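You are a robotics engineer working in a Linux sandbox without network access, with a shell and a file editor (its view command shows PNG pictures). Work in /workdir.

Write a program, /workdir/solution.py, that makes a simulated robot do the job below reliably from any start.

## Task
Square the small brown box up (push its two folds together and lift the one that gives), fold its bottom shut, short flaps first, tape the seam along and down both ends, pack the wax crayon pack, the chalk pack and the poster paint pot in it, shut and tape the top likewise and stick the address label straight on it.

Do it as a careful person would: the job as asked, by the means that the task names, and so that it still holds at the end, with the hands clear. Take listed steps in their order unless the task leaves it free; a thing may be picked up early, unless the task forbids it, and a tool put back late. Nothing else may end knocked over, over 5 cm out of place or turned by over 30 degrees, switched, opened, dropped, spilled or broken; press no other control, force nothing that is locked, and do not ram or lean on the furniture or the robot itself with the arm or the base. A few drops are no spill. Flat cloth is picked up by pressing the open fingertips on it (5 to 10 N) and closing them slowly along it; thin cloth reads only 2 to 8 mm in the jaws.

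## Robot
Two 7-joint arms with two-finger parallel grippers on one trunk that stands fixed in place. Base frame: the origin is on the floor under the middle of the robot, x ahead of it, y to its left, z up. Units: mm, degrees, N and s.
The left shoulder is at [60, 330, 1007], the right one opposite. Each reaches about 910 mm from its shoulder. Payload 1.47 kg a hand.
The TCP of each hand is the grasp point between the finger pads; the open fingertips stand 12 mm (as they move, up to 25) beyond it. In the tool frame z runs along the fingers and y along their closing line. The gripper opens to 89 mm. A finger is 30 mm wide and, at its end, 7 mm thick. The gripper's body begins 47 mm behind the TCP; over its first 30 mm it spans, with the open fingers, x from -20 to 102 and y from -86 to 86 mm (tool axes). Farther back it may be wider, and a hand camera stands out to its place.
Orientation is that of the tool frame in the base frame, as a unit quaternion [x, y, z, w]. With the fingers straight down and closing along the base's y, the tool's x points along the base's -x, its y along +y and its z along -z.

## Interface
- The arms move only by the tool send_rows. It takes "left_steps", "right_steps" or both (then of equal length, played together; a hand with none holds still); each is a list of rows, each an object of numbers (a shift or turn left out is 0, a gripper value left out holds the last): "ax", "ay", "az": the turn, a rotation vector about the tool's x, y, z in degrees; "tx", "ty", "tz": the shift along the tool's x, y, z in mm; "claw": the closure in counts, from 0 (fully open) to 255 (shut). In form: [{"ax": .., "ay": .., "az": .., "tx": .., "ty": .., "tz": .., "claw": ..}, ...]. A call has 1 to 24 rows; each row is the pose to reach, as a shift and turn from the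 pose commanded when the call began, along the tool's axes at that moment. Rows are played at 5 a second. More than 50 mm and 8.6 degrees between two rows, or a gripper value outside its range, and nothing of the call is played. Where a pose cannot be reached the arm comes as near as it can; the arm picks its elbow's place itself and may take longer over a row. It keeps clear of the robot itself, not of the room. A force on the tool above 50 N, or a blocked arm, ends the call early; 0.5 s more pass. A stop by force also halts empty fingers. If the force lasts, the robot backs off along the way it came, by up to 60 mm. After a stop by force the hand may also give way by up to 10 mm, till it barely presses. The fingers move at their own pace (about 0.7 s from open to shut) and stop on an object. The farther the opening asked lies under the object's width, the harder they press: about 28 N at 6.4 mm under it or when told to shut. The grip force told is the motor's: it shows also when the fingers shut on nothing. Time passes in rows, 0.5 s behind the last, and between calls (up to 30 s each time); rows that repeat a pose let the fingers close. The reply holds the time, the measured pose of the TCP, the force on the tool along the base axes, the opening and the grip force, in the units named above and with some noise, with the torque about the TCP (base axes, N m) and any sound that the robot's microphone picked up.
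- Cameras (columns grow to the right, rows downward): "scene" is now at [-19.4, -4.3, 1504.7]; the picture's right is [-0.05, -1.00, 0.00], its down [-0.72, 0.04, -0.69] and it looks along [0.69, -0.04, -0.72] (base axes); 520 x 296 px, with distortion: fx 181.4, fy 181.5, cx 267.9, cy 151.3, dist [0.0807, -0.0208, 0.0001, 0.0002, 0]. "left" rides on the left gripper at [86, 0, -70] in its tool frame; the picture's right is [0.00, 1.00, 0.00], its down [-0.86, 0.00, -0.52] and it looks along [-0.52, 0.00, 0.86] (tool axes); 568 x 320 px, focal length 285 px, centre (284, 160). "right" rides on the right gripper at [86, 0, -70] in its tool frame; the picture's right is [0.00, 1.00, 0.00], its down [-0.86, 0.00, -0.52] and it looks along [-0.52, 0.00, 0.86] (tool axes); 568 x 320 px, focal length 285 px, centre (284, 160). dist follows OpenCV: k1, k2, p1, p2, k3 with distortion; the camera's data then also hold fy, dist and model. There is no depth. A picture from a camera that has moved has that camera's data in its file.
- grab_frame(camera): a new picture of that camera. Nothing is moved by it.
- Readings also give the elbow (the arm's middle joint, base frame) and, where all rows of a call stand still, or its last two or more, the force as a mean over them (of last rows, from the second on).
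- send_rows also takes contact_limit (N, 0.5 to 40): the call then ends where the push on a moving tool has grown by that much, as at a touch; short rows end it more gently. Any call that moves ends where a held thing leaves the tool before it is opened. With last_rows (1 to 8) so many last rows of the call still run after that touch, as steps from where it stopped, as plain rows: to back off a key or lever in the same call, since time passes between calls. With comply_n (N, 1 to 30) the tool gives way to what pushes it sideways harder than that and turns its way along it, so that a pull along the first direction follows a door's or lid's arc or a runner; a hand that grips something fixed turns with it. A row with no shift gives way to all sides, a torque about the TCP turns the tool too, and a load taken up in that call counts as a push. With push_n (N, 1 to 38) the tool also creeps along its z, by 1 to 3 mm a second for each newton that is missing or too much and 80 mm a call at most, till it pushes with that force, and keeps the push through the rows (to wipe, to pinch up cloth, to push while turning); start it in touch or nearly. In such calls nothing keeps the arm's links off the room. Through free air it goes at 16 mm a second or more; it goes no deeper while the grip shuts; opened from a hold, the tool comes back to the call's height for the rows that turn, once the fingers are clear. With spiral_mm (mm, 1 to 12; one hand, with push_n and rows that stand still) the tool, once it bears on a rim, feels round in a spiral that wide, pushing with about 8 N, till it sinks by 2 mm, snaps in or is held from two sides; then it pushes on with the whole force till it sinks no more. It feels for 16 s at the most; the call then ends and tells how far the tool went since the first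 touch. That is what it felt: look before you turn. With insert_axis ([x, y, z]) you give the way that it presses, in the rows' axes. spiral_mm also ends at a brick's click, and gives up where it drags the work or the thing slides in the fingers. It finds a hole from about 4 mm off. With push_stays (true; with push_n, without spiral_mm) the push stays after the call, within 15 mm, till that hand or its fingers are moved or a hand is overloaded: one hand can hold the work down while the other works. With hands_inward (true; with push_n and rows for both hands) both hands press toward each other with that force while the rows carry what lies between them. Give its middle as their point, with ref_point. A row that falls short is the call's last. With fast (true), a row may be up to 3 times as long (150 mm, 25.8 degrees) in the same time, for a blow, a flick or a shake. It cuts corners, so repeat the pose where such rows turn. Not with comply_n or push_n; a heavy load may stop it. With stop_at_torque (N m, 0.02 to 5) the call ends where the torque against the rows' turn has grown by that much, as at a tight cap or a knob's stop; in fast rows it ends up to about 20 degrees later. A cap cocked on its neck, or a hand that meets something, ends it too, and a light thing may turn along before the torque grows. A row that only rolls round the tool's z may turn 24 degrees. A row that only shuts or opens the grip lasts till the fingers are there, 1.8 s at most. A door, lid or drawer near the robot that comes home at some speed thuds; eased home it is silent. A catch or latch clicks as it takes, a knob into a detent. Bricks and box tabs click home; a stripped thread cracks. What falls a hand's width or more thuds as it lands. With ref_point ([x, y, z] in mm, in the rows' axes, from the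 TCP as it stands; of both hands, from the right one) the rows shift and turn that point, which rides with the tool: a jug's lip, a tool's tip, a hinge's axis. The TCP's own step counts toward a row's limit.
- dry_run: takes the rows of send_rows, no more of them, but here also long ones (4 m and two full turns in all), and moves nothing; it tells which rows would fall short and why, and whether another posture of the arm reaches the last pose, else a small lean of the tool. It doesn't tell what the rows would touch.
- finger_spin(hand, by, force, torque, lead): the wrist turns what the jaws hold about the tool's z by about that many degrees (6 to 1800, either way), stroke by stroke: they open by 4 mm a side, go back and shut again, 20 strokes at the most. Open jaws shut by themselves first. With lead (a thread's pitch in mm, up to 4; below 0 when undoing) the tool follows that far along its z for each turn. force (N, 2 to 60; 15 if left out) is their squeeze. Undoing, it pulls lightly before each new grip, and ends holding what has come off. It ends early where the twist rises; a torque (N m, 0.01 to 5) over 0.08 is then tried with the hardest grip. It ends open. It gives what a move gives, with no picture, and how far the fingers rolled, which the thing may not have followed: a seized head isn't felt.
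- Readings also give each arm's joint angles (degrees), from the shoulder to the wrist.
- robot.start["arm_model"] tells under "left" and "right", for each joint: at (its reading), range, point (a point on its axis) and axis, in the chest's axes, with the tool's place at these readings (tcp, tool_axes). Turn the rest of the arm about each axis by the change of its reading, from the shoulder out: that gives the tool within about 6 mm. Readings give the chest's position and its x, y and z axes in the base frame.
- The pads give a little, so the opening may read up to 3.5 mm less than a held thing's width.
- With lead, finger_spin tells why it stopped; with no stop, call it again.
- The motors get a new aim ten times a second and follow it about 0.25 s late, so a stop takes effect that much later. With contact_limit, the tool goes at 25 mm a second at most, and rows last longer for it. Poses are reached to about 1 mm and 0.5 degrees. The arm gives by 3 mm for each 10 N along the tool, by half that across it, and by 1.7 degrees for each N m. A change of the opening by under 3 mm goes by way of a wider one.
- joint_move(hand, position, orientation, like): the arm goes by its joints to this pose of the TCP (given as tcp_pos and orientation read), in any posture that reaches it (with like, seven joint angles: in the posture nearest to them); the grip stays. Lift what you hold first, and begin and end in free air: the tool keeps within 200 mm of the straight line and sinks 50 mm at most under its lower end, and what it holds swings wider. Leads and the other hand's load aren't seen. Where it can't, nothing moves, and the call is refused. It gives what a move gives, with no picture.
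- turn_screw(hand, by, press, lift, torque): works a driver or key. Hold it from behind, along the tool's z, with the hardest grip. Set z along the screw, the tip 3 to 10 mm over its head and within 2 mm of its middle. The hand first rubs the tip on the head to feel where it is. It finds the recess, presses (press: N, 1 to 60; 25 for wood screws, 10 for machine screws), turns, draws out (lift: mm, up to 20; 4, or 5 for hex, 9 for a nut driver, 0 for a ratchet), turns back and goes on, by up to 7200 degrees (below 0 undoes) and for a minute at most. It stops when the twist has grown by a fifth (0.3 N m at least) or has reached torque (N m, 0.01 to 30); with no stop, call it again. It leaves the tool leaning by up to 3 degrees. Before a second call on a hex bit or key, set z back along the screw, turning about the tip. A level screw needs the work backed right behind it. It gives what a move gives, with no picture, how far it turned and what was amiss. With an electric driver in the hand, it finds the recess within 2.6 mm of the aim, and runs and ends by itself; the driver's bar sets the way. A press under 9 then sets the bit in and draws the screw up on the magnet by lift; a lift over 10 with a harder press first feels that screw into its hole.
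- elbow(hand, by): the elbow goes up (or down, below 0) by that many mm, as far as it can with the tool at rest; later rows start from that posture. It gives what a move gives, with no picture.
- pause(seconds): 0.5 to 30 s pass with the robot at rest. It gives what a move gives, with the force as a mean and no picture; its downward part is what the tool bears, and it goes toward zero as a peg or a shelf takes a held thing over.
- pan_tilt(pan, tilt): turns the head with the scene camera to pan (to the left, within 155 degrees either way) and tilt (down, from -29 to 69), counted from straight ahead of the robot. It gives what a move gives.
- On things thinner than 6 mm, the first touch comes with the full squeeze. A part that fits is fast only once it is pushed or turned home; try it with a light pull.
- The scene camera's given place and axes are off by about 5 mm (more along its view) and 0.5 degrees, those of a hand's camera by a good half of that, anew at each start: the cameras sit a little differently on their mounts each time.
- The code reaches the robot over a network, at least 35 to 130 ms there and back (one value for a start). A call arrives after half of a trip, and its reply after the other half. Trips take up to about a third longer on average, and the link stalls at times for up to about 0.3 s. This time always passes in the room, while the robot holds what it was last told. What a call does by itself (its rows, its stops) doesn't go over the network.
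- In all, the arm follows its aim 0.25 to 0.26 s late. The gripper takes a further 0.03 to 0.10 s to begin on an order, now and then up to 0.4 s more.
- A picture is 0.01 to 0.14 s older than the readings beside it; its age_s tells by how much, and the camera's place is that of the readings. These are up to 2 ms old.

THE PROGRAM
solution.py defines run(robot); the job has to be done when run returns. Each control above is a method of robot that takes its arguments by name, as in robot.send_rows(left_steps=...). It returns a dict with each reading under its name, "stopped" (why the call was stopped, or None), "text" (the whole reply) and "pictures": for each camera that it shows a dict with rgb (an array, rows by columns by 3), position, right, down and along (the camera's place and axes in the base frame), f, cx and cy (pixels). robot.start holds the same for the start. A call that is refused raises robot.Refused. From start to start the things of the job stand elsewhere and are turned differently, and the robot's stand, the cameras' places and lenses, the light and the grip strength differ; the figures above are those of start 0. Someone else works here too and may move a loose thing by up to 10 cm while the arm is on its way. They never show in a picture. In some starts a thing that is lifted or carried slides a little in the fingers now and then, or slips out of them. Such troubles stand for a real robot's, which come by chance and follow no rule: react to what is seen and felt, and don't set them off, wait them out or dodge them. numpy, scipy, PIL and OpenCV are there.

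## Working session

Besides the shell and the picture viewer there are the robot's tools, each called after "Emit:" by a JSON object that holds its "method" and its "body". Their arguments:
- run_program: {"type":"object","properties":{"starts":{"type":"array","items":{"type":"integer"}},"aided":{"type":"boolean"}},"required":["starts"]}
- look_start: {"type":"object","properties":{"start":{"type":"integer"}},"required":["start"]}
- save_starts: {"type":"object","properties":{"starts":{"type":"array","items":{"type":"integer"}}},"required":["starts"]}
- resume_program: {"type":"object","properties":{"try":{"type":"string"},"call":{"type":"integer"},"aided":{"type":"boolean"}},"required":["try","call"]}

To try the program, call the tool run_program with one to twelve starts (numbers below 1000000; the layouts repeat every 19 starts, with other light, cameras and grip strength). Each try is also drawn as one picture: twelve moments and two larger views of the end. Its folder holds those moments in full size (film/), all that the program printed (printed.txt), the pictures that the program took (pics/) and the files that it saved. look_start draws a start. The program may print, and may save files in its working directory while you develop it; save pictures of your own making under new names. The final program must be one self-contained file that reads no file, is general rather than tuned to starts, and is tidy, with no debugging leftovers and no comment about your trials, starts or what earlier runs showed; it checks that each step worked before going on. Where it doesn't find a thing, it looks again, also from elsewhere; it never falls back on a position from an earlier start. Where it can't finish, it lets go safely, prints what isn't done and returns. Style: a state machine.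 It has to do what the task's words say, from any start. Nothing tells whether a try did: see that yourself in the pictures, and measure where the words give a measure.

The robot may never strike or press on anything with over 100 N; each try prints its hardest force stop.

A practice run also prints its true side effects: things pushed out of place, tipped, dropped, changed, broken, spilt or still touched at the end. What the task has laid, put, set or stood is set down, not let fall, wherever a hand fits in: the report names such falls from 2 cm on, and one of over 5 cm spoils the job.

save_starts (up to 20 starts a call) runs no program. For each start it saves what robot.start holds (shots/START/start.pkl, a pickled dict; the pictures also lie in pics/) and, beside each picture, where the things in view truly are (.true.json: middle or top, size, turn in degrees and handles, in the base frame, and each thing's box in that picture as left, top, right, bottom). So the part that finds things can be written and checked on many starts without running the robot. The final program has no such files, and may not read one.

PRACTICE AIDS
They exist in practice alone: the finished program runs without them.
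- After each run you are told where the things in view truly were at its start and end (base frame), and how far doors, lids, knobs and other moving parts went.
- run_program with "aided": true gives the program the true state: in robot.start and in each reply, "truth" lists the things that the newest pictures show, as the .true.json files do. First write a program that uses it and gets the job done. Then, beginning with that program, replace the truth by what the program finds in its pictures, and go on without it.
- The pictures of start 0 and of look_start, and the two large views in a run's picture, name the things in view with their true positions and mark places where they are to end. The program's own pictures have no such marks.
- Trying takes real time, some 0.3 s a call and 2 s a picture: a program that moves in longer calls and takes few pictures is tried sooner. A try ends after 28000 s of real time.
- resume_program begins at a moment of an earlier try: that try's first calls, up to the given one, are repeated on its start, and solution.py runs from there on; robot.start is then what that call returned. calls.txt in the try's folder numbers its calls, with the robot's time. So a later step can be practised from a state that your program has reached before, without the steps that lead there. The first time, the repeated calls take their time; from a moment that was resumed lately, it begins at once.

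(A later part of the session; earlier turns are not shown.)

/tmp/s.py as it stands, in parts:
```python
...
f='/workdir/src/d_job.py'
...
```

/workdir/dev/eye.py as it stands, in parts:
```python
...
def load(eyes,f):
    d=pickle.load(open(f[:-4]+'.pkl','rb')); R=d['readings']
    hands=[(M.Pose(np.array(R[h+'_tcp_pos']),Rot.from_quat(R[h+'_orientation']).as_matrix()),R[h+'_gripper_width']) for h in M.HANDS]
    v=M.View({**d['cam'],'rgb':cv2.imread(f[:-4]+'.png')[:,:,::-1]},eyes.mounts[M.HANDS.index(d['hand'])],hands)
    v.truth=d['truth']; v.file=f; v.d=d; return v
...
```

Emit:
{"method": "run_program", "body": {"starts": [304,305,306,307,308,309,310,311,312,313]}}

```text
start 304: the program ran to its end; ended at 1091 s after 507 calls; force stops 0; side effects: none; picture: runs/086_start304/film.png
truly, at the start (base frame, mm): small brown box middle [693.0, -188.0, 734.0], turned -94.0 degrees; wax crayon pack middle [578.0, 16.0, 741.0], turned -89.0 degrees; small brown box inside top [649.0, -185.0, 810.0], turned -94.0 degrees; chalk pack middle [627.0, 155.0, 748.0], turned 70.0 degrees; poster paint pot middle [742.0, 216.0, 758.0], turned -159.0 degrees; address label middle [848.0, 35.0, 805.0], turned -92.0 degrees; small brown box back bottom flap middle [593.0, -331.0, 743.0], turned to 0.0 degrees (shut 90.0, open 0.0); small brown box front bottom flap middle [605.0, -181.0, 734.0], turned to 0.0 degrees (shut 90.0, open 0.0); small brown box left bottom flap middle [611.0, -147.0, 740.0], turned to 0.0 degrees (shut 90.0, open 0.0); small brown box right bottom flap middle [594.0, -366.0, 736.0], turned to -0.0 degrees (shut 90.0, open 0.0); small brown box back wall middle [682.0, -338.0, 743.0], turned to 178.0 degrees (shut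 90.0, open 0.0); small brown box left wall middle [696.0, -153.0, 740.0], turned to 2.0 degrees (shut 90.0, open 0.0)
truly, at the end (base frame, mm): small brown box middle [665.0, -158.0, 784.0], turned -35.0 degrees; address label middle [647.0, -191.0, 837.0], turned -125.0 degrees; small brown box back top flap middle [596.0, -250.0, 835.0], turned to 89.9 degrees (shut 90.0, open 0.0); label feeder middle [848.0, 35.0, 767.0], turned -92.0 degrees; small brown box back wall middle [574.0, -281.0, 784.0], turned to 88.3 degrees (shut 90.0, open 0.0); small brown box left top flap middle [558.0, -179.0, 831.0], turned to 89.9 degrees (shut 90.0, open 0.0); small brown box front top flap middle [643.0, -189.0, 835.0], turned to 90.3 degrees (shut 90.0, open 0.0); small brown box left wall middle [528.0, -156.0, 784.0], turned to 91.7 degrees (shut 90.0, open 0.0); red tape gun middle [710.0, -546.0, 759.0], turned 6.0 degrees; small brown box right wall middle [711.0, -284.0, 784.0], turned to 91.7 degrees (shut 90.0, open 0.0)
truly, parts that move: small brown box back bottom flap turns from 90 (shut) to 0 (open) degrees: 0 at the start, -2 to 90.3 on the way, 90 at the end; small brown box front bottom flap turns from 90 (shut) to 0 (open) degrees: 0 at the start, -0.8 to 90.3 on the way, 90 at the end; small brown box left bottom flap turns from 90 (shut) to 0 (open) degrees: 0 at the start, 0 to 98.3 on the way, 89.7 at the end; small brown box right bottom flap turns from 90 (shut) to 0 (open) degrees: -0 at the start, -0 to 97.1 on the way, 89.7 at the end; small brown box back wall turns from 90 (shut) to 0 (open) degrees: 178 at the start, 47.2 to 178 on the way, 88.3 at the end; small brown box left wall turns from 90 (shut) to 0 (open) degrees: 2 at the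 start, 2 to 132.8 on the way, 91.7 at the end; small brown box back top flap turns from 90 (shut) to 0 (open) degrees: 0 at the start, -22.2 to 90.3 on the way, 89.9 at the end; small brown box front top flap turns from 90 (shut) to 0 (open) degrees: 0 at the start, -27.4 to 90.3 on the way, 90.3 at the end

start 305: the program ran to its end; ended at 1095 s after 504 calls; force stops 0; side effects: none; picture: runs/086_start305/film.png
truly, at the start (base frame, mm): small brown box middle [656.0, -293.0, 734.0], turned -93.0 degrees; wax crayon pack middle [592.0, -68.0, 741.0], turned 75.0 degrees; small brown box inside top [612.0, -290.0, 810.0], turned -93.0 degrees; chalk pack middle [578.0, 50.0, 748.0], turned -8.0 degrees; poster paint pot middle [554.0, 138.0, 758.0], turned -7.0 degrees; address label middle [806.0, -21.0, 805.0], turned -72.0 degrees; small brown box back bottom flap middle [560.0, -438.0, 743.0], turned to 0.0 degrees (shut 90.0, open 0.0); small brown box front bottom flap middle [568.0, -288.0, 734.0], turned to 0.0 degrees (shut 90.0, open 0.0); small brown box left bottom flap middle [574.0, -253.0, 740.0], turned to 0.0 degrees (shut 90.0, open 0.0); small brown box back wall middle [648.0, -443.0, 743.0], turned to 178.0 degrees (shut 90.0, open 0.0); small brown box left wall middle [658.0, -258.0, 740.0], turned to 2.0 degrees (shut 90.0, open 0.0); small brown box back top flap middle [737.0, -447.0, 743.0], turned to 0.0 degrees (shut 90.0, open 0.0); small brown box front top flap middle [745.0, -298.0, 734.0], turned to 0.0 degrees (shut 90.0, open 0.0); small brown box left top flap middle [743.0, -262.0, 740.0], turned to 0.0 degrees (shut 90.0, open 0.0)
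truly, at the end (base frame, mm): small brown box middle [660.0, -179.0, 784.0], turned -32.0 degrees; address label middle [638.0, -212.0, 837.0], turned -124.0 degrees; small brown box back top flap middle [593.0, -274.0, 835.0], turned to 89.9 degrees (shut 90.0, open 0.0); small brown box back wall middle [573.0, -306.0, 784.0], turned to 87.6 degrees (shut 90.0, open 0.0); label feeder middle [804.0, -21.0, 767.0], turned -73.0 degrees; small brown box left top flap middle [553.0, -205.0, 831.0], turned to 89.9 degrees (shut 90.0, open 0.0); small brown box right top flap middle [680.0, -280.0, 831.0], turned to 89.9 degrees (shut 90.0, open 0.0); small brown box front top flap middle [640.0, -212.0, 835.0], turned to 90.3 degrees (shut 90.0, open 0.0); small yellow t-shirt middle [731.0, 460.0, 737.0]; small brown box right wall middle [711.0, -302.0, 784.0], turned to 92.4 degrees (shut 90.0, open 0.0); small brown box left wall middle [522.0, -184.0, 784.0], turned to 92.4 degrees (shut 90.0, open 0.0); red tape gun middle [705.0, -669.0, 759.0], turned 11.0 degrees
truly, parts that move: small brown box back bottom flap turns from 90 (shut) to 0 (open) degrees: 0 at the start, -2 to 90.3 on the way, 90 at the end; small brown box front bottom flap turns from 90 (shut) to 0 (open) degrees: 0 at the start, -1.3 to 90.3 on the way, 90 at the end; small brown box left bottom flap turns from 90 (shut) to 0 (open) degrees: 0 at the start, 0 to 99.5 on the way, 89.7 at the end; small brown box back wall turns from 90 (shut) to 0 (open) degrees: 178 at the start, 46.4 to 178 on the way, 87.6 at the end; small brown box left wall turns from 90 (shut) to 0 (open) degrees: 2 at the start, 2 to 133.6 on the way, 92.4 at the end; small brown box back top flap turns from 90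 (shut) to 0 (open) degrees: 0 at the start, -25.8 to 90.3 on the way, 89.9 at the end; small brown box front top flap turns from 90 (shut) to 0 (open) degrees: 0 at the start, -26.7 to 90.3 on the way, 90.3 at the end; small brown box left top flap turns from 90 (shut) to 0 (open) degrees: 0 at the start, 0 to 98.3 on the way, 89.9 at the end

start 306: the program ran to its end; ended at 1092 s after 511 calls; force stops 0; side effects: none; picture: runs/086_start306/film.png
truly, at the start (base frame, mm): small brown box middle [697.0, -184.0, 734.0], turned -85.0 degrees; wax crayon pack middle [560.0, -34.0, 742.0], turned 94.0 degrees; small brown box inside top [652.0, -188.0, 810.0], turned -85.0 degrees; chalk pack middle [580.0, 71.0, 748.0], turned 134.0 degrees; poster paint pot middle [569.0, 198.0, 758.0], turned -113.0 degrees; address label middle [858.0, 16.0, 805.0], turned -108.0 degrees; small brown box back bottom flap middle [621.0, -341.0, 743.0], turned to 0.0 degrees (shut 90.0, open 0.0); small brown box back wall middle [709.0, -333.0, 743.0], turned to 178.0 degrees (shut 90.0, open 0.0); small brown box front bottom flap middle [608.0, -192.0, 734.0], turned to 0.0 degrees (shut 90.0, open 0.0); small brown box left bottom flap middle [609.0, -156.0, 740.0], turned to 0.0 degrees (shut 90.0, open 0.0); small brown box back top flap middle [798.0, -326.0, 743.0], turned to 0.0 degrees (shut 90.0, open 0.0); small brown box left wall middle [694.0, -149.0, 740.0], turned to 2.0 degrees (shut 90.0, open 0.0); small brown box front top flap middle [785.0, -176.0, 734.0], turned to 0.0 degrees (shut 90.0, open 0.0); small brown box left top flap middle [778.0, -142.0, 740.0], turned to 0.0 degrees (shut 90.0, open 0.0); red tape gun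 middle [768.0, -567.0, 759.0], turned 7.0 degrees
truly, at the end (base frame, mm): small brown box middle [667.0, -152.0, 784.0], turned -34.0 degrees; address label middle [649.0, -186.0, 837.0], turned -124.0 degrees; small brown box back top flap middle [601.0, -246.0, 835.0], turned to 89.9 degrees (shut 90.0, open 0.0); label feeder middle [855.0, 17.0, 767.0], turned -108.0 degrees; small brown box back wall middle [580.0, -278.0, 784.0], turned to 89.5 degrees (shut 90.0, open 0.0); small brown box left top flap middle [562.0, -174.0, 831.0], turned to 90.0 degrees (shut 90.0, open 0.0); small brown box front top flap middle [646.0, -183.0, 835.0], turned to 90.3 degrees (shut 90.0, open 0.0); small brown box left wall middle [531.0, -152.0, 784.0], turned to 90.5 degrees (shut 90.0, open 0.0); small brown box right wall middle [716.0, -278.0, 784.0], turned to 90.5 degrees (shut 90.0, open 0.0)
truly, parts that move: small brown box back bottom flap turns from 90 (shut) to 0 (open) degrees: 0 at the start, -1.7 to 90.3 on the way, 90 at the end; small brown box back wall turns from 90 (shut) to 0 (open) degrees: 178 at the start, 47.2 to 178 on the way, 89.5 at the end; small brown box front bottom flap turns from 90 (shut) to 0 (open) degrees: 0 at the start, 0 to 90.3 on the way, 90 at the end; small brown box left bottom flap turns from 90 (shut) to 0 (open) degrees: 0 at the start, 0 to 101.4 on the way, 89.7 at the end; small brown box back top flap turns from 90 (shut) to 0 (open) degrees: 0 at the start, -23.3 to 90.3 on the way, 89.9 at the end; small brown box left wall turns from 90 (shut) to 0 (open) degrees: 2 at the start, 2 to 132.8 on the way, 90.5 at the end; small brown box front top flap turns from 90 (shut) to 0 (open) degrees: 0 at the start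, -24 to 90.3 on the way, 90.3 at the end; small brown box left top flap turns from 90 (shut) to 0 (open) degrees: 0 at the start, 0 to 98.6 on the way, 90 at the end

start 307: the program ran to its end; ended at 1238 s after 598 calls; force stops 0; side effects: none; picture: runs/086_start307/film.png
truly, at the start (base frame, mm): small brown box middle [642.0, -189.0, 734.0], turned -89.0 degrees; wax crayon pack middle [640.0, 253.0, 741.0], turned 77.0 degrees; small brown box inside top [598.0, -190.0, 810.0], turned -89.0 degrees; chalk pack middle [619.0, 123.0, 748.0], turned -59.0 degrees; poster paint pot middle [714.0, -24.0, 758.0], turned 130.0 degrees; address label middle [843.0, 58.0, 805.0], turned -90.0 degrees; small brown box left bottom flap middle [557.0, -155.0, 740.0], turned to 0.0 degrees (shut 90.0, open 0.0); small brown box front bottom flap middle [554.0, -191.0, 734.0], turned to 0.0 degrees (shut 90.0, open 0.0); small brown box back bottom flap middle [556.0, -340.0, 743.0], turned to 0.0 degrees (shut 90.0, open 0.0); small brown box left wall middle [642.0, -154.0, 740.0], turned to 2.0 degrees (shut 90.0, open 0.0); small brown box back wall middle [645.0, -339.0, 743.0], turned to 178.0 degrees (shut 90.0, open 0.0)
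truly, at the end (base frame, mm): small brown box middle [666.0, -161.0, 784.0], turned -34.0 degrees; address label middle [645.0, -191.0, 837.0], turned -124.0 degrees; label feeder middle [840.0, 59.0, 767.0], turned -90.0 degrees; small brown box back top flap middle [598.0, -254.0, 835.0], turned to 89.9 degrees (shut 90.0, open 0.0); small brown box back wall middle [577.0, -286.0, 784.0], turned to 88.5 degrees (shut 90.0, open 0.0); small brown box left top flap middle [560.0, -183.0, 831.0], turned to 89.9 degrees (shut 90.0, open 0.0); small brown box front top flap middle [645.0, -193.0, 835.0], turned to 90.2 degrees (shut 90.0, open 0.0); small brown box left wall middle [529.0, -161.0, 784.0], turned to 91.5 degrees (shut 90.0, open 0.0); small brown box right wall middle [714.0, -287.0, 784.0], turned to 91.5 degrees (shut 90.0, open 0.0); red tape gun middle [729.0, -565.0, 759.0], turned 9.0 degrees
truly, parts that move: small brown box left bottom flap turns from 90 (shut) to 0 (open) degrees: 0 at the start, 0 to 99.5 on the way, 89.7 at the end; small brown box front bottom flap turns from 90 (shut) to 0 (open) degrees: 0 at the start, -1.5 to 90.3 on the way, 90 at the end; small brown box back bottom flap turns from 90 (shut) to 0 (open) degrees: 0 at the start, -2 to 90.3 on the way, 90 at the end; small brown box left wall turns from 90 (shut) to 0 (open) degrees: 2 at the start, 2 to 133 on the way, 91.5 at the end; small brown box back wall turns from 90 (shut) to 0 (open) degrees: 178 at the start, 47 to 178 on the way, 88.5 at the end; small brown box back top flap turns from 90 (shut) to 0 (open) degrees: 0 at the start, -22.3 to 90.3 on the way, 89.9 at the end; small brown box left top flap turns from 90 (shut) to 0 (open) degrees: 0 at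 the start, 0 to 98.4 on the way, 89.9 at the end; small brown box front top flap turns from 90 (shut) to 0 (open) degrees: 0 at the start, -28.9 to 90.3 on the way, 90.2 at the end
fetch: the chalk pack is no longer where it was

start 308: the program ran to its end; ended at 1166 s after 555 calls; force stops 0; side effects: none; picture: runs/086_start308/film.png
truly, at the start (base frame, mm): small brown box middle [644.0, -276.0, 734.0], turned -59.0 degrees; wax crayon pack middle [555.0, 53.0, 741.0], turned 115.0 degrees; small brown box inside top [605.0, -299.0, 810.0], turned -59.0 degrees; chalk pack middle [743.0, 209.0, 748.0], turned -41.0 degrees; poster paint pot middle [639.0, -38.0, 758.0], turned -5.0 degrees; address label middle [685.0, 70.0, 805.0], turned -91.0 degrees; small brown box left bottom flap middle [553.0, -289.0, 740.0], turned to 0.0 degrees (shut 90.0, open 0.0); small brown box front bottom flap middle [567.0, -322.0, 734.0], turned to 0.0 degrees (shut 90.0, open 0.0); small brown box left wall middle [625.0, -246.0, 740.0], turned to 2.0 degrees (shut 90.0, open 0.0); small brown box left top flap middle [698.0, -202.0, 740.0], turned to 0.0 degrees (shut 90.0, open 0.0); small brown box front top flap middle [720.0, -230.0, 734.0], turned to 0.0 degrees (shut 90.0, open 0.0)
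truly, at the end (base frame, mm): small brown box middle [672.0, -183.0, 784.0], turned -34.0 degrees; address label middle [651.0, -219.0, 837.0], turned -125.0 degrees; label feeder middle [681.0, 70.0, 767.0], turned -90.0 degrees; small brown box back top flap middle [603.0, -276.0, 835.0], turned to 89.9 degrees (shut 90.0, open 0.0); small brown box back wall middle [582.0, -308.0, 784.0], turned to 88.5 degrees (shut 90.0, open 0.0); small brown box left top flap middle [566.0, -204.0, 831.0], turned to 90.0 degrees (shut 90.0, open 0.0); small brown box front top flap middle [651.0, -215.0, 835.0], turned to 90.3 degrees (shut 90.0, open 0.0); small brown box left wall middle [535.0, -182.0, 784.0], turned to 91.5 degrees (shut 90.0, open 0.0); red tape gun middle [705.0, -618.0, 759.0], turned 0.0 degrees; small yellow t-shirt middle [731.0, 510.0, 737.0]
truly, parts that move: small brown box left bottom flap turns from 90 (shut) to 0 (open) degrees: 0 at the start, 0 to 96.2 on the way, 89.7 at the end; small brown box front bottom flap turns from 90 (shut) to 0 (open) degrees: 0 at the start, 0 to 90.3 on the way, 90 at the end; small brown box left wall turns from 90 (shut) to 0 (open) degrees: 2 at the start, 2 to 132.7 on the way, 91.5 at the end; small brown box left top flap turns from 90 (shut) to 0 (open) degrees: 0 at the start, 0 to 99.5 on the way, 90 at the end; small brown box front top flap turns from 90 (shut) to 0 (open) degrees: 0 at the start, -25.5 to 90.3 on the way, 90.3 at the end; small brown box back bottom flap turns from 90 (shut) to 0 (open) degrees: 0 at the start, -2 to 90.3 on the way, 90 at the end; small brown box back wall turns from 90 (shut) to 0 (open) degrees: 178 at the start, 47.3 to 178 on the way, 88.5 at the end; small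 brown box back top flap turns from 90 (shut) to 0 (open) degrees: 0 at the start, -23 to 90.3 on the way, 89.9 at the end
take_gun: the fingers came down on the gun

start 309: the program ran to its end; ended at 1122 s after 517 calls; force stops 0; side effects: none; picture: runs/086_start309/film.png
truly, at the start (base frame, mm): wax crayon pack middle [602.0, 27.0, 741.0], turned 25.0 degrees; small brown box inside top [676.0, -171.0, 810.0], turned -122.0 degrees; chalk pack middle [625.0, 203.0, 748.0], turned -165.0 degrees; poster paint pot middle [777.0, 192.0, 758.0], turned -68.0 degrees; address label middle [797.0, 54.0, 805.0], turned -80.0 degrees; small brown box back bottom flap middle [559.0, -275.0, 743.0], turned to 0.0 degrees (shut 90.0, open 0.0); small brown box front bottom flap middle [638.0, -148.0, 734.0], turned to 0.0 degrees (shut 90.0, open 0.0); small brown box left bottom flap middle [660.0, -120.0, 740.0], turned to 0.0 degrees (shut 90.0, open 0.0); small brown box back wall middle [635.0, -322.0, 743.0], turned to 178.0 degrees (shut 90.0, open 0.0); small brown box left wall middle [732.0, -164.0, 740.0], turned to 2.0 degrees (shut 90.0, open 0.0); small brown box back top flap middle [710.0, -369.0, 743.0], turned to 0.0 degrees (shut 90.0, open 0.0); small brown box front top flap middle [789.0, -241.0, 734.0], turned to 0.0 degrees (shut 90.0, open 0.0); small brown box left top flap middle [804.0, -209.0, 740.0], turned to 0.0 degrees (shut 90.0, open 0.0); label feeder middle [798.0, 54.0, 767.0], turned -80.0 degrees
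truly, at the end (base frame, mm): small brown box middle [665.0, -157.0, 784.0], turned -35.0 degrees; address label middle [649.0, -194.0, 837.0], turned -124.0 degrees; label feeder middle [798.0, 54.0, 767.0], turned -80.0 degrees; small brown box back top flap middle [596.0, -250.0, 835.0], turned to 89.9 degrees (shut 90.0, open 0.0); small brown box back wall middle [575.0, -282.0, 784.0], turned to 88.8 degrees (shut 90.0, open 0.0); small brown box left top flap middle [559.0, -178.0, 831.0], turned to 89.9 degrees (shut 90.0, open 0.0); small brown box front top flap middle [643.0, -189.0, 835.0], turned to 90.3 degrees (shut 90.0, open 0.0); small brown box left wall middle [528.0, -156.0, 784.0], turned to 91.2 degrees (shut 90.0, open 0.0); red tape gun middle [757.0, -559.0, 759.0], turned 21.0 degrees
truly, parts that move: small brown box back bottom flap turns from 90 (shut) to 0 (open) degrees: 0 at the start, -1.9 to 90.3 on the way, 90 at the end; small brown box front bottom flap turns from 90 (shut) to 0 (open) degrees: 0 at the start, 0 to 90.3 on the way, 90 at the end; small brown box left bottom flap turns from 90 (shut) to 0 (open) degrees: 0 at the start, 0 to 97.2 on the way, 89.7 at the end; small brown box back wall turns from 90 (shut) to 0 (open) degrees: 178 at the start, 47.1 to 178 on the way, 88.8 at the end; small brown box left wall turns from 90 (shut) to 0 (open) degrees: 2 at the start, 2 to 132.9 on the way, 91.2 at the end; small brown box back top flap turns from 90 (shut) to 0 (open) degrees: 0 at the start, -24.5 to 90.3 on the way, 89.9 at the end; small brown box front top flap turns from 90 (shut) to 0 (open) degrees: 0 at the start, -26.4 to 90.3 on the way, 90.3 at the end; small brown box left top flap turns from 90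 (shut) to 0 (open) degrees: 0 at the start, 0 to 97.8 on the way, 89.9 at the end

start 310: the program ran to its end; ended at 1127 s after 533 calls; force stops 0; side effects: none; picture: runs/086_start310/film.png
truly, at the start (base frame, mm): small brown box middle [650.0, -237.0, 734.0], turned -88.0 degrees; wax crayon pack middle [640.0, 20.0, 741.0], turned -79.0 degrees; small brown box inside top [605.0, -238.0, 810.0], turned -88.0 degrees; chalk pack middle [605.0, 132.0, 748.0], turned -140.0 degrees; poster paint pot middle [592.0, 230.0, 758.0], turned -124.0 degrees; address label middle [803.0, 42.0, 805.0], turned -78.0 degrees; small brown box left bottom flap middle [564.0, -205.0, 740.0], turned to 0.0 degrees (shut 90.0, open 0.0); small brown box front bottom flap middle [561.0, -240.0, 734.0], turned to 0.0 degrees (shut 90.0, open 0.0); small brown box back bottom flap middle [566.0, -390.0, 743.0], turned to 0.0 degrees (shut 90.0, open 0.0); small brown box left wall middle [649.0, -202.0, 740.0], turned to 2.0 degrees (shut 90.0, open 0.0); small brown box back wall middle [655.0, -387.0, 743.0], turned to 178.0 degrees (shut 90.0, open 0.0)
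truly, at the end (base frame, mm): small brown box middle [667.0, -157.0, 784.0], turned -34.0 degrees; address label middle [651.0, -193.0, 837.0], turned -124.0 degrees; label feeder middle [803.0, 43.0, 767.0], turned -78.0 degrees; small brown box back top flap middle [598.0, -250.0, 835.0], turned to 89.9 degrees (shut 90.0, open 0.0); small brown box back wall middle [577.0, -281.0, 784.0], turned to 88.0 degrees (shut 90.0, open 0.0); small brown box left top flap middle [560.0, -179.0, 831.0], turned to 90.0 degrees (shut 90.0, open 0.0); small brown box front top flap middle [646.0, -189.0, 835.0], turned to 90.3 degrees (shut 90.0, open 0.0); small brown box left wall middle [529.0, -157.0, 784.0], turned to 92.0 degrees (shut 90.0, open 0.0); small brown box right wall middle [715.0, -282.0, 784.0], turned to 92.0 degrees (shut 90.0, open 0.0)
truly, parts that move: small brown box left bottom flap turns from 90 (shut) to 0 (open) degrees: 0 at the start, 0 to 98.8 on the way, 89.7 at the end; small brown box front bottom flap turns from 90 (shut) to 0 (open) degrees: 0 at the start, 0 to 90.3 on the way, 90 at the end; small brown box back bottom flap turns from 90 (shut) to 0 (open) degrees: 0 at the start, -2 to 90.3 on the way, 90 at the end; small brown box left wall turns from 90 (shut) to 0 (open) degrees: 2 at the start, 2 to 133 on the way, 92 at the end; small brown box back wall turns from 90 (shut) to 0 (open) degrees: 178 at the start, 47 to 178 on the way, 88 at the end; small brown box back top flap turns from 90 (shut) to 0 (open) degrees: 0 at the start, -24.4 to 90.3 on the way, 89.9 at the end; small brown box front top flap turns from 90 (shut) to 0 (open) degrees: 0 at the start, -26.4 to 90.3 on the way, 90.3 at the end; small brown box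 left top flap turns from 90 (shut) to 0 (open) degrees: 0 at the start, 0 to 98.6 on the way, 90 at the end

start 311: the program ran to its end; ended at 1258 s after 595 calls; force stops 0; side effects: none; picture: runs/086_start311/film.png
truly, at the start (base frame, mm): wax crayon pack middle [692.0, 10.0, 741.0], turned -84.0 degrees; small brown box inside top [620.0, -199.0, 810.0], turned -80.0 degrees; chalk pack middle [654.0, 100.0, 748.0], turned 76.0 degrees; poster paint pot middle [763.0, 204.0, 758.0], turned 111.0 degrees; address label middle [875.0, 45.0, 805.0], turned -94.0 degrees; small brown box left bottom flap middle [575.0, -172.0, 740.0], turned to 0.0 degrees (shut 90.0, open 0.0); small brown box front bottom flap middle [577.0, -207.0, 734.0], turned to 0.0 degrees (shut 90.0, open 0.0); small brown box back bottom flap middle [603.0, -355.0, 743.0], turned to 0.0 degrees (shut 90.0, open 0.0); small brown box left wall middle [658.0, -157.0, 740.0], turned to 2.0 degrees (shut 90.0, open 0.0); small brown box back wall middle [690.0, -339.0, 743.0], turned to 178.0 degrees (shut 90.0, open 0.0)
truly, at the end (base frame, mm): small brown box middle [690.0, -165.0, 784.0], turned -34.0 degrees; address label middle [672.0, -197.0, 837.0], turned -124.0 degrees; small brown box back top flap middle [621.0, -258.0, 835.0], turned to 89.9 degrees (shut 90.0, open 0.0); label feeder middle [875.0, 45.0, 767.0], turned -95.0 degrees; small brown box back wall middle [600.0, -289.0, 784.0], turned to 88.2 degrees (shut 90.0, open 0.0); small brown box left top flap middle [583.0, -187.0, 831.0], turned to 89.9 degrees (shut 90.0, open 0.0); small brown box left wall middle [552.0, -164.0, 784.0], turned to 91.8 degrees (shut 90.0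, open 0.0); small brown box front top flap middle [669.0, -197.0, 835.0], turned to 90.3 degrees (shut 90.0, open 0.0); small brown box right wall middle [737.0, -290.0, 784.0], turned to 91.8 degrees (shut 90.0, open 0.0)
truly, parts that move: small brown box left bottom flap turns from 90 (shut) to 0 (open) degrees: 0 at the start, 0 to 97 on the way, 89.7 at the end; small brown box front bottom flap turns from 90 (shut) to 0 (open) degrees: 0 at the start, 0 to 90.3 on the way, 90 at the end; small brown box back bottom flap turns from 90 (shut) to 0 (open) degrees: 0 at the start, -2 to 90.3 on the way, 90 at the end; small brown box left wall turns from 90 (shut) to 0 (open) degrees: 2 at the start, 2 to 132.6 on the way, 91.8 at the end; small brown box back wall turns from 90 (shut) to 0 (open) degrees: 178 at the start, 47.4 to 178 on the way, 88.2 at the end; small brown box back top flap turns from 90 (shut) to 0 (open) degrees: 0 at the start, -23.4 to 90.3 on the way, 89.9 at the end; small brown box left top flap turns from 90 (shut) to 0 (open) degrees: 0 at the start, 0 to 98.8 on the way, 89.9 at the end; small brown box front top flap turns from 90 (shut) to 0 (open) degrees: 0 at the start, -27.5 to 90.3 on the way, 90.3 at the end
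fetch: the poster paint pot is no longer where it was

start 312: the program ran to its end; ended at 1174 s after 534 calls; force stops 0; side effects: none; picture: runs/086_start312/film.png
truly, at the start (base frame, mm): wax crayon pack middle [585.0, 63.0, 741.0], turned 53.0 degrees; small brown box inside top [632.0, -191.0, 810.0], turned -99.0 degrees; chalk pack middle [708.0, 88.0, 748.0], turned 180.0 degrees; poster paint pot middle [683.0, 223.0, 758.0], turned 171.0 degrees; address label middle [838.0, 50.0, 805.0], turned -92.0 degrees; small brown box back bottom flap middle [565.0, -332.0, 743.0], turned to 0.0 degrees (shut 90.0, open 0.0); small brown box back wall middle [652.0, -346.0, 743.0], turned to 178.0 degrees (shut 90.0, open 0.0); small brown box front bottom flap middle [588.0, -184.0, 734.0], turned to 0.0 degrees (shut 90.0, open 0.0); small brown box back top flap middle [740.0, -360.0, 743.0], turned to 0.0 degrees (shut 90.0, open 0.0); small brown box left bottom flap middle [598.0, -150.0, 740.0], turned to 0.0 degrees (shut 90.0, open 0.0); small brown box left wall middle [682.0, -163.0, 740.0], turned to 2.0 degrees (shut 90.0, open 0.0); small brown box front top flap middle [764.0, -212.0, 734.0], turned to 0.0 degrees (shut 90.0, open 0.0); small brown box left top flap middle [765.0, -177.0, 740.0], turned to 0.0 degrees (shut 90.0, open 0.0); small yellow t-shirt middle [731.0, 560.0, 737.0]; red tape gun middle [765.0, -552.0, 759.0], turned 12.0 degrees; folded yellow t-shirt middle [721.0, 917.0, 761.0], turned -89.0 degrees
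truly, at the end (base frame, mm): small brown box middle [665.0, -155.0, 784.0], turned -33.0 degrees; address label middle [648.0, -188.0, 837.0], turned -124.0 degrees; label feeder middle [838.0, 50.0, 767.0], turned -92.0 degrees; small brown box back top flap middle [597.0, -248.0, 835.0], turned to 89.9 degrees (shut 90.0, open 0.0); small brown box back wall middle [576.0, -280.0, 784.0], turned to 88.0 degrees (shut 90.0, open 0.0); small brown box left top flap middle [558.0, -178.0, 831.0], turned to 89.9 degrees (shut 90.0, open 0.0); small brown box front top flap middle [644.0, -187.0, 835.0], turned to 90.3 degrees (shut 90.0, open 0.0); small brown box left wall middle [527.0, -156.0, 784.0], turned to 92.0 degrees (shut 90.0, open 0.0); small brown box right wall middle [714.0, -279.0, 784.0], turned to 92.0 degrees (shut 90.0, open 0.0); red tape gun middle [768.0, -552.0, 759.0], turned 12.0 degrees
truly, parts that move: small brown box back bottom flap turns from 90 (shut) to 0 (open) degrees: 0 at the start, -1.9 to 90.3 on the way, 90 at the end; small brown box back wall turns from 90 (shut) to 0 (open) degrees: 178 at the start, 48 to 178 on the way, 88 at the end; small brown box front bottom flap turns from 90 (shut) to 0 (open) degrees: 0 at the start, -1.4 to 90.3 on the way, 90 at the end; small brown box back top flap turns from 90 (shut) to 0 (open) degrees: 0 at the start, -23 to 90.3 on the way, 89.9 at the end; small brown box left bottom flap turns from 90 (shut) to 0 (open) degrees: 0 at the start, 0 to 98.7 on the way, 89.7 at the end; small brown box left wall turns from 90 (shut) to 0 (open) degrees: 2 at the start, 2 to 132 on the way, 92 at the end; small brown box front top flap turns from 90 (shut) to 0 (open) degrees: 0 at the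 start, -24.8 to 90.3 on the way, 90.3 at the end; small brown box left top flap turns from 90 (shut) to 0 (open) degrees: 0 at the start, 0 to 98 on the way, 89.9 at the end

start 313: the program ran to its end; ended at 1179 s after 566 calls; force stops 0; side effects: none; picture: runs/086_start313/film.png
truly, at the start (base frame, mm): small brown box middle [643.0, -295.0, 734.0], turned -103.0 degrees; wax crayon pack middle [599.0, -77.0, 741.0], turned -131.0 degrees; small brown box inside top [599.0, -285.0, 810.0], turned -103.0 degrees; chalk pack middle [576.0, 17.0, 748.0], turned -90.0 degrees; poster paint pot middle [671.0, 133.0, 758.0], turned 75.0 degrees; address label middle [847.0, -72.0, 805.0], turned -122.0 degrees; small brown box back bottom flap middle [522.0, -421.0, 743.0], turned to 0.0 degrees (shut 90.0, open 0.0); small brown box front bottom flap middle [556.0, -275.0, 734.0], turned to 0.0 degrees (shut 90.0, open 0.0); small brown box left bottom flap middle [568.0, -242.0, 740.0], turned to 0.0 degrees (shut 90.0, open 0.0); small brown box back wall middle [608.0, -441.0, 743.0], turned to 178.0 degrees (shut 90.0, open 0.0); small brown box left wall middle [651.0, -261.0, 740.0], turned to 2.0 degrees (shut 90.0, open 0.0); small brown box back top flap middle [695.0, -462.0, 743.0], turned to 0.0 degrees (shut 90.0, open 0.0)
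truly, at the end (base frame, mm): small brown box middle [665.0, -184.0, 784.0], turned -35.0 degrees; address label middle [647.0, -216.0, 837.0], turned -125.0 degrees; small brown box back top flap middle [597.0, -278.0, 835.0], turned to 89.9 degrees (shut 90.0, open 0.0); small brown box back wall middle [575.0, -309.0, 784.0], turned to 89.0 degrees (shut 90.0, open 0.0); small brown box right top flap middle [681.0, -288.0, 831.0], turned to 90.0 degrees (shut 90.0, open 0.0); small brown box left top flap middle [559.0, -206.0, 831.0], turned to 89.9 degrees (shut 90.0, open 0.0); small brown box front top flap middle [643.0, -216.0, 835.0], turned to 90.3 degrees (shut 90.0, open 0.0); small yellow t-shirt middle [731.0, 460.0, 737.0]; label feeder middle [846.0, -72.0, 767.0], turned -122.0 degrees; small brown box right wall middle [712.0, -311.0, 784.0], turned to 91.0 degrees (shut 90.0, open 0.0); small brown box left wall middle [528.0, -183.0, 784.0], turned to 91.0 degrees (shut 90.0, open 0.0)
truly, parts that move: small brown box back bottom flap turns from 90 (shut) to 0 (open) degrees: 0 at the start, -2 to 90.3 on the way, 90 at the end; small brown box front bottom flap turns from 90 (shut) to 0 (open) degrees: 0 at the start, 0 to 90.3 on the way, 90 at the end; small brown box left bottom flap turns from 90 (shut) to 0 (open) degrees: 0 at the start, 0 to 98.5 on the way, 89.7 at the end; small brown box back wall turns from 90 (shut) to 0 (open) degrees: 178 at the start, 47.5 to 178 on the way, 89 at the end; small brown box left wall turns from 90 (shut) to 0 (open) degrees: 2 at the start, 2 to 132.6 on the way, 91 at the end; small brown box back top flap turns from 90 (shut) to 0 (open) degrees: 0 at the start, -25 to 90.3 on the way, 89.9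 at the end; small brown box front top flap turns from 90 (shut) to 0 (open) degrees: 0 at the start, -27.2 to 90.3 on the way, 90.3 at the end; small brown box left top flap turns from 90 (shut) to 0 (open) degrees: 0 at the start, 0 to 97.8 on the way, 89.9 at the end
fetch: the poster paint pot is no longer where it was
```

```bash
cd /workdir && cat dev/eye.py && cat dev/mont.py && ls runs/086_start304 runs/086_start304/film && ls runs/086_start304/pics | tr '\n' ' ' | cut -c1-3000; head -5 runs/086_start304/calls.txt; for s in runs/086_*; do echo $s $(cat $s/printed.txt); done
```

```text
import sys,glob,pickle,types,time,numpy as np,cv2
from scipy.spatial.transform import Rotation as Rot
src=''.join(open(f).read() for f in sorted(glob.glob('/workdir/src/[a-d]_*.py')))
M=types.ModuleType('sol'); sys.modules['sol']=M; exec(compile(src,'sol','exec'),M.__dict__)
np.set_printoptions(precision=1,suppress=True,linewidth=190)
X,Y,Z=M.X,M.Y,M.Z
def load(eyes,f):
    d=pickle.load(open(f[:-4]+'.pkl','rb')); R=d['readings']
    hands=[(M.Pose(np.array(R[h+'_tcp_pos']),Rot.from_quat(R[h+'_orientation']).as_matrix()),R[h+'_gripper_width']) for h in M.HANDS]
    v=M.View({**d['cam'],'rgb':cv2.imread(f[:-4]+'.png')[:,:,::-1]},eyes.mounts[M.HANDS.index(d['hand'])],hands)
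    v.truth=d['truth']; v.file=f; v.d=d; return v
def views(eyes,run,pat): return [load(eyes,f) for f in sorted(glob.glob(f'/workdir/runs/{run}/v*_{pat}.png'))]
def merged(vs):
    T={}
    for v in vs: T.update(v.truth)
    return T
def mem(v): return eval(v.d['memory'],{**M.__dict__,'array':np.array})
def t_tube(T):
    t=T['small brown box']; th=[T[n]['now'] for n in ('small brown box right wall','small brown box left wall') if n in T]+[180-T[n]['now'] for n in('small brown box back wall',) if n in T]
    return M.Tube(M.at_height(np.array(t['centre'])-112*M.heading(t['yaw']),732),t['yaw']+90,th[0] if th else 2)
def t_gun(T):
    t=T['red tape gun']; return M.Gun(M.at_height(np.array(t['centre'])+M.turn(Z,t['yaw'])@[143.5,-50,0],759),t['yaw'])
def t_thing(T,n):
    t=T[n]; return M.Thing(n,M.at_height(t['centre'],t['foot_top_z'][0]+(n==M.LABEL)),M.wrap(t['yaw']+90,180),M.SIZES[n])
def t_box(T,prior):
    t=T['small brown box']; a=t['yaw']+90; pre='small brown box '
    th=[T[pre+n]['now'] for n in('right wall','left wall') if pre+n in T]+[180-T[pre+n]['now'] for n in('back wall',) if pre+n in T]
    s=1 if prior.bottom_up else -1; shear=s*(th[0]-90) if th else prior.shear
    names=dict(far='right',near='left',left='back' if s>0 else 'front',right='front' if s>0 else 'back')
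    flaps={k:T.get(pre+v+(' bottom flap' if s>0 else ' top flap'),{'now':prior.flaps[k]})['now'] for k,v in names.items()}
    return M.Box(M.at_height(np.array(t['centre'])+s*M.HALF_WIDTH*M.heading(a+shear),732),a,prior.bottom_up,shear,flaps)
def draw(v,things,sc=2,crop=None):
    im=cv2.imread(v.file[:-4]+'.png'); im=np.clip(im*(110/im.mean()),0,255).astype(np.uint8); im[np.isnan(v.rgb[...,0])]//=2
    im=cv2.resize(im,None,fx=sc,fy=sc,interpolation=cv2.INTER_CUBIC); allp=[]
    for t in things:
        sh=t.shape(); o,seen,px,cl=v.edges(sh,2); P=v.project(o.points(sh)); allp.append(P)
        for p,s,c in zip(P,seen,cl): cv2.circle(im,tuple(np.int32((p+.5)*sc*4)),5,(0,255,0) if c>.35 else (0,0,255) if s else (255,255,0),-1,cv2.LINE_AA,2)
    if crop:
        c=(np.median(np.vstack(allp),axis=0)*sc).astype(int) if crop is True else np.int32(np.array(crop)*sc); x=np.clip(c[0]-284,0,im.shape[1]-568); y=np.clip(c[1]-200,0,im.shape[0]-400); im=im[y:y+400,x:x+568].copy()
    cv2.putText(im,v.file.split('runs/')[-1][:-4],(4,14),0,.45,(0,255,255)); return im
def sheet(ims,cols):
    ims=list(ims)
    while len(ims)%cols: ims.append(ims[0]*0)
    cv2.imwrite('/workdir/m.png',np.vstack([np.hstack(ims[i:i+cols]) for i in range(0,len(ims),cols)]))
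class Dims:
    def __init__(s,L,spread): s.L=L; s.L0=list(L); s.SPREAD=spread
    def varied(s,*d): s.L[:]=[a+b for a,b in zip(s.L0,d)]; return s
    def shape(s): return []
RUNS=[r.split('/')[-1] for r in sorted(glob.glob('/workdir/runs/04*_start*')) if len(glob.glob(r+'/v*_survey_?.png'))>=6]
import os
def calibrated(run):
    e=M.Eyes(); f=f'/workdir/runs/{run}/mounts.npy'
    if os.path.exists(f): e.mounts[:]=np.load(f); return e
    vs=views(e,run,'survey_?'); e.find(vs[:2],M.Thing(M.MAT,np.array([680,-300,730.]),0,M.SIZES[M.MAT]),(60,170),(0,)); mat=e.last[1]
    e.find(vs[:2],M.Tube(mat.top+187*Y,0),(70,70),range(-40,41,5)); e.fit(vs,[mat,e.last[1]],True); np.save(f,e.mounts); return e
import json
def pic(eyes,f,opening=89):
    c=json.load(open(f[:-4]+'.json')); hand=f[:-4].split('_')[-1]
    R=np.column_stack([c[k] for k in('right','down','along')])@M.CAMERA_AXES.T
    v=M.View({**c,'rgb':cv2.imread(f)[:,:,::-1]},eyes.mounts[M.HANDS.index(hand)],[(M.Pose(np.array(c['position'])-R@M.CAMERA_PLACE,R),opening)]); v.file=f; return v
import sys,cv2,numpy as np
# usage: mont.py out cols scale files... (suffix :r rotates by 180)
out,cols,sc=sys.argv[1],int(sys.argv[2]),float(sys.argv[3]); ims=[]
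for f in sys.argv[4:]:
    r=f.endswith(':r'); f=f[:-2] if r else f
    im=cv2.imread(f)
    if im is None: print('missing',f); continue
    if r: im=im[::-1,::-1].copy()
    im=cv2.resize(im,(int(568*sc),int(320*sc)),interpolation=cv2.INTER_CUBIC if sc>1 else cv2.INTER_AREA)
    cv2.putText(im,f.split('/')[-1][:-4],(4,14),0,.5,(0,255,255),1); ims.append(im)
while len(ims)%cols: ims.append(ims[0]*0)
cv2.imwrite(out,np.vstack([np.hstack(ims[i:i+cols]) for i in range(0,len(ims),cols)]))
runs/086_start304:
calls.txt
film
film.png
pics
printed.txt
solution.py

runs/086_start304/film:
00_0s.png
01_36s.png
02_61s.png
03_106s.png
04_184s.png
05_258s.png
06_332s.png
07_465s.png
08_642s.png
09_839s.png
10_934s.png
11_1091s.png
000_left.json 000_left.png 000_right.json 000_right.png 000_scene.json 000_scene.png 005_right.json 005_right.png 006_left.json 006_left.png 008_left.json 008_left.png 014_right.json 014_right.png 018_right.json 018_right.png 024_left.json 024_left.png 028_left.json 028_left.png 034_right.json 034_right.png 035_left.json 035_left.png 057_right.json 057_right.png 085_left.json 085_left.png 086_right.json 086_right.png 096_left.json 096_left.png 119_right.json 119_right.png 123_right.json 123_right.png 125_right.json 125_right.png 135_right.json 135_right.png 138_right.json 138_right.png 142_right.json 142_right.png 145_right.json 145_right.png 150_left.json 150_left.png 193_left.json 193_left.png 194_right.json 194_right.png 197_left.json 197_left.png 198_right.json 198_right.png 228_right.json 228_right.png 239_right.json 239_right.png 246_right.json 246_right.png 247_left.json 247_left.png 249_left.json 249_left.png 254_right.json 254_right.png 256_right.json 256_right.png 270_right.json 270_right.png 272_right.json 272_right.png 279_right.json 279_right.png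 280_left.json 280_left.png 282_left.json 282_left.png 286_left.json 286_left.png 288_left.json 288_left.png 305_right.json 305_right.png 312_right.json 312_right.png 313_left.json 313_left.png 315_left.json 315_left.png 320_right.json 320_right.png 322_right.json 322_right.png 336_right.json 336_right.png 338_right.json 338_right.png 344_right.json 344_right.png 345_left.json 345_left.png 347_left.json 347_left.png 352_left.json 352_left.png 354_left.json 354_left.png 369_right.json 369_right.png 376_right.json 376_right.png 377_left.json 377_left.png 379_left.json 379_left.png 384_right.json 384_right.png 386_right.json 386_right.png 402_right.json 402_right.png 404_right.json 404_right.png 410_left.json 410_left.png 411_right.json 411_right.png 421_left.json 421_left.png 440_right.json 440_right.png 444_right.json 444_right.png 446_right.json 446_right.png 450_right.json 450_right.png 453_right.json 453_right.png 457_left.json 457_left.png 499_right.json 499_right.png 501_right.json 501_right.png 511_left.json 511_left.png 512_right.json 512_right.png 514_left.json 514_left.png 515_right.json 515_right.png 520_left.json 520_left.png 532_right.json 532_right.png 534_right.json 534_right.png 557_right.json 557_right.png 558_right.json 558_right.png 
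1 3.1 s joint_move
2 6.9 s joint_move
3 9.7 s send_rows
4 9.8 s grab_frame
5 9.9 s grab_frame
runs/086_start304
runs/086_start305
runs/086_start306
runs/086_start307 fetch: the chalk pack is no longer where it was
runs/086_start308 take_gun: the fingers came down on the gun
runs/086_start309
runs/086_start310
runs/086_start311 fetch: the poster paint pot is no longer where it was
runs/086_start312
runs/086_start313 fetch: the poster paint pot is no longer where it was
```

View /workdir/runs/086_start308/film.png

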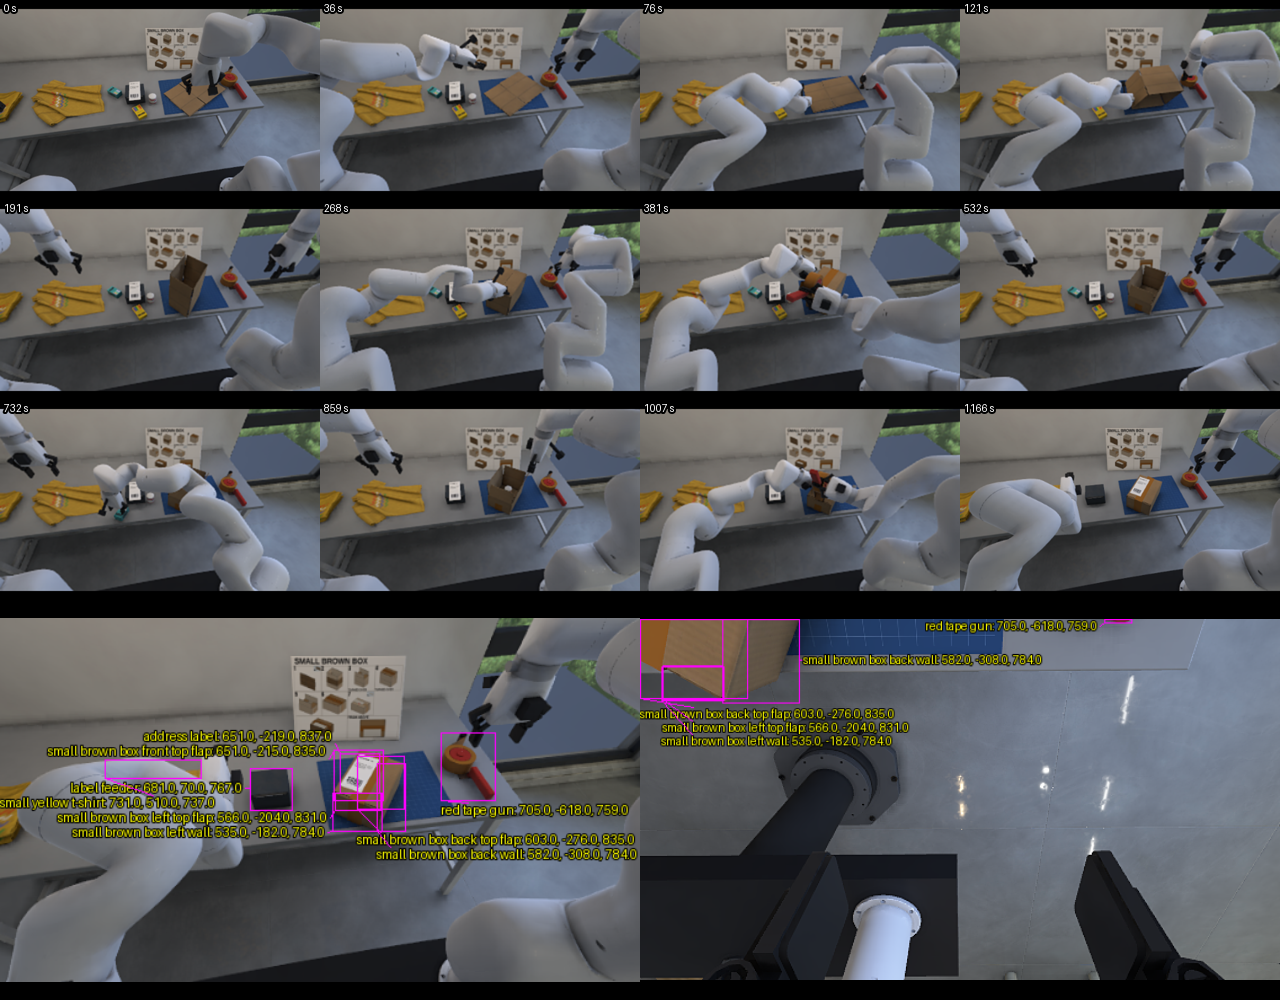

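```bash
cd /workdir && cat > dev/verify.py <<'EOF'
import sys,glob,json,cv2,numpy as np
# usage: verify.py out run...
rows=[]
for run in sys.argv[2:]:
    fs=sorted(f for f in glob.glob(f'{run}/pics/*.png') if 'scene' not in f)
    cs=[json.load(open(f[:-4]+'.json')) for f in fs]
    far=[i for i,(f,c) in enumerate(zip(fs,cs)) if 'right' in f and abs(c['position'][2]-968)<80 and c['along'][2]>-.7 and 'left' in fs[i-1] and 'right' in fs[i-2] and 'left' in fs[i-3]]
    far+=[i for i,(f,c) in enumerate(zip(fs,cs)) if i not in far and 'right' in f and abs(c['position'][2]-1042)<8 and c['along'][2]>-.7 and 'left' in fs[i-1]]
    far=sorted(far)
    ins=[i for i,(f,c) in enumerate(zip(fs,cs)) if 'right' in f and abs(c['position'][2]-1152)<6 and c['along'][2]<-.95]
    pick=[far[0]-1,far[0],ins[-1],far[-1]-1,far[-1],len(fs)-1]
    ims=[]
    for k,i in enumerate(pick):
        im=cv2.imread(fs[i]); im=np.clip(im*(105/im.mean()),0,255).astype(np.uint8)
        im=im[20:290,139:429] if k!=2 else im[65:255,182:386]
        im=cv2.resize(im,(258,240),interpolation=cv2.INTER_AREA)
        cv2.putText(im,run.split('start')[-1]+' '+fs[i].split('/')[-1][:-4],(4,14),0,.45,(0,255,255)); ims.append(im)
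    rows.append(np.hstack(ims))
cv2.imwrite(sys.argv[1],np.vstack(rows))
EOF
dev/py dev/verify.py m.png runs/086_start30[4-8] && dev/py dev/verify.py m2.png runs/086_start309 runs/086_start31?
```

```text
(no output)
```

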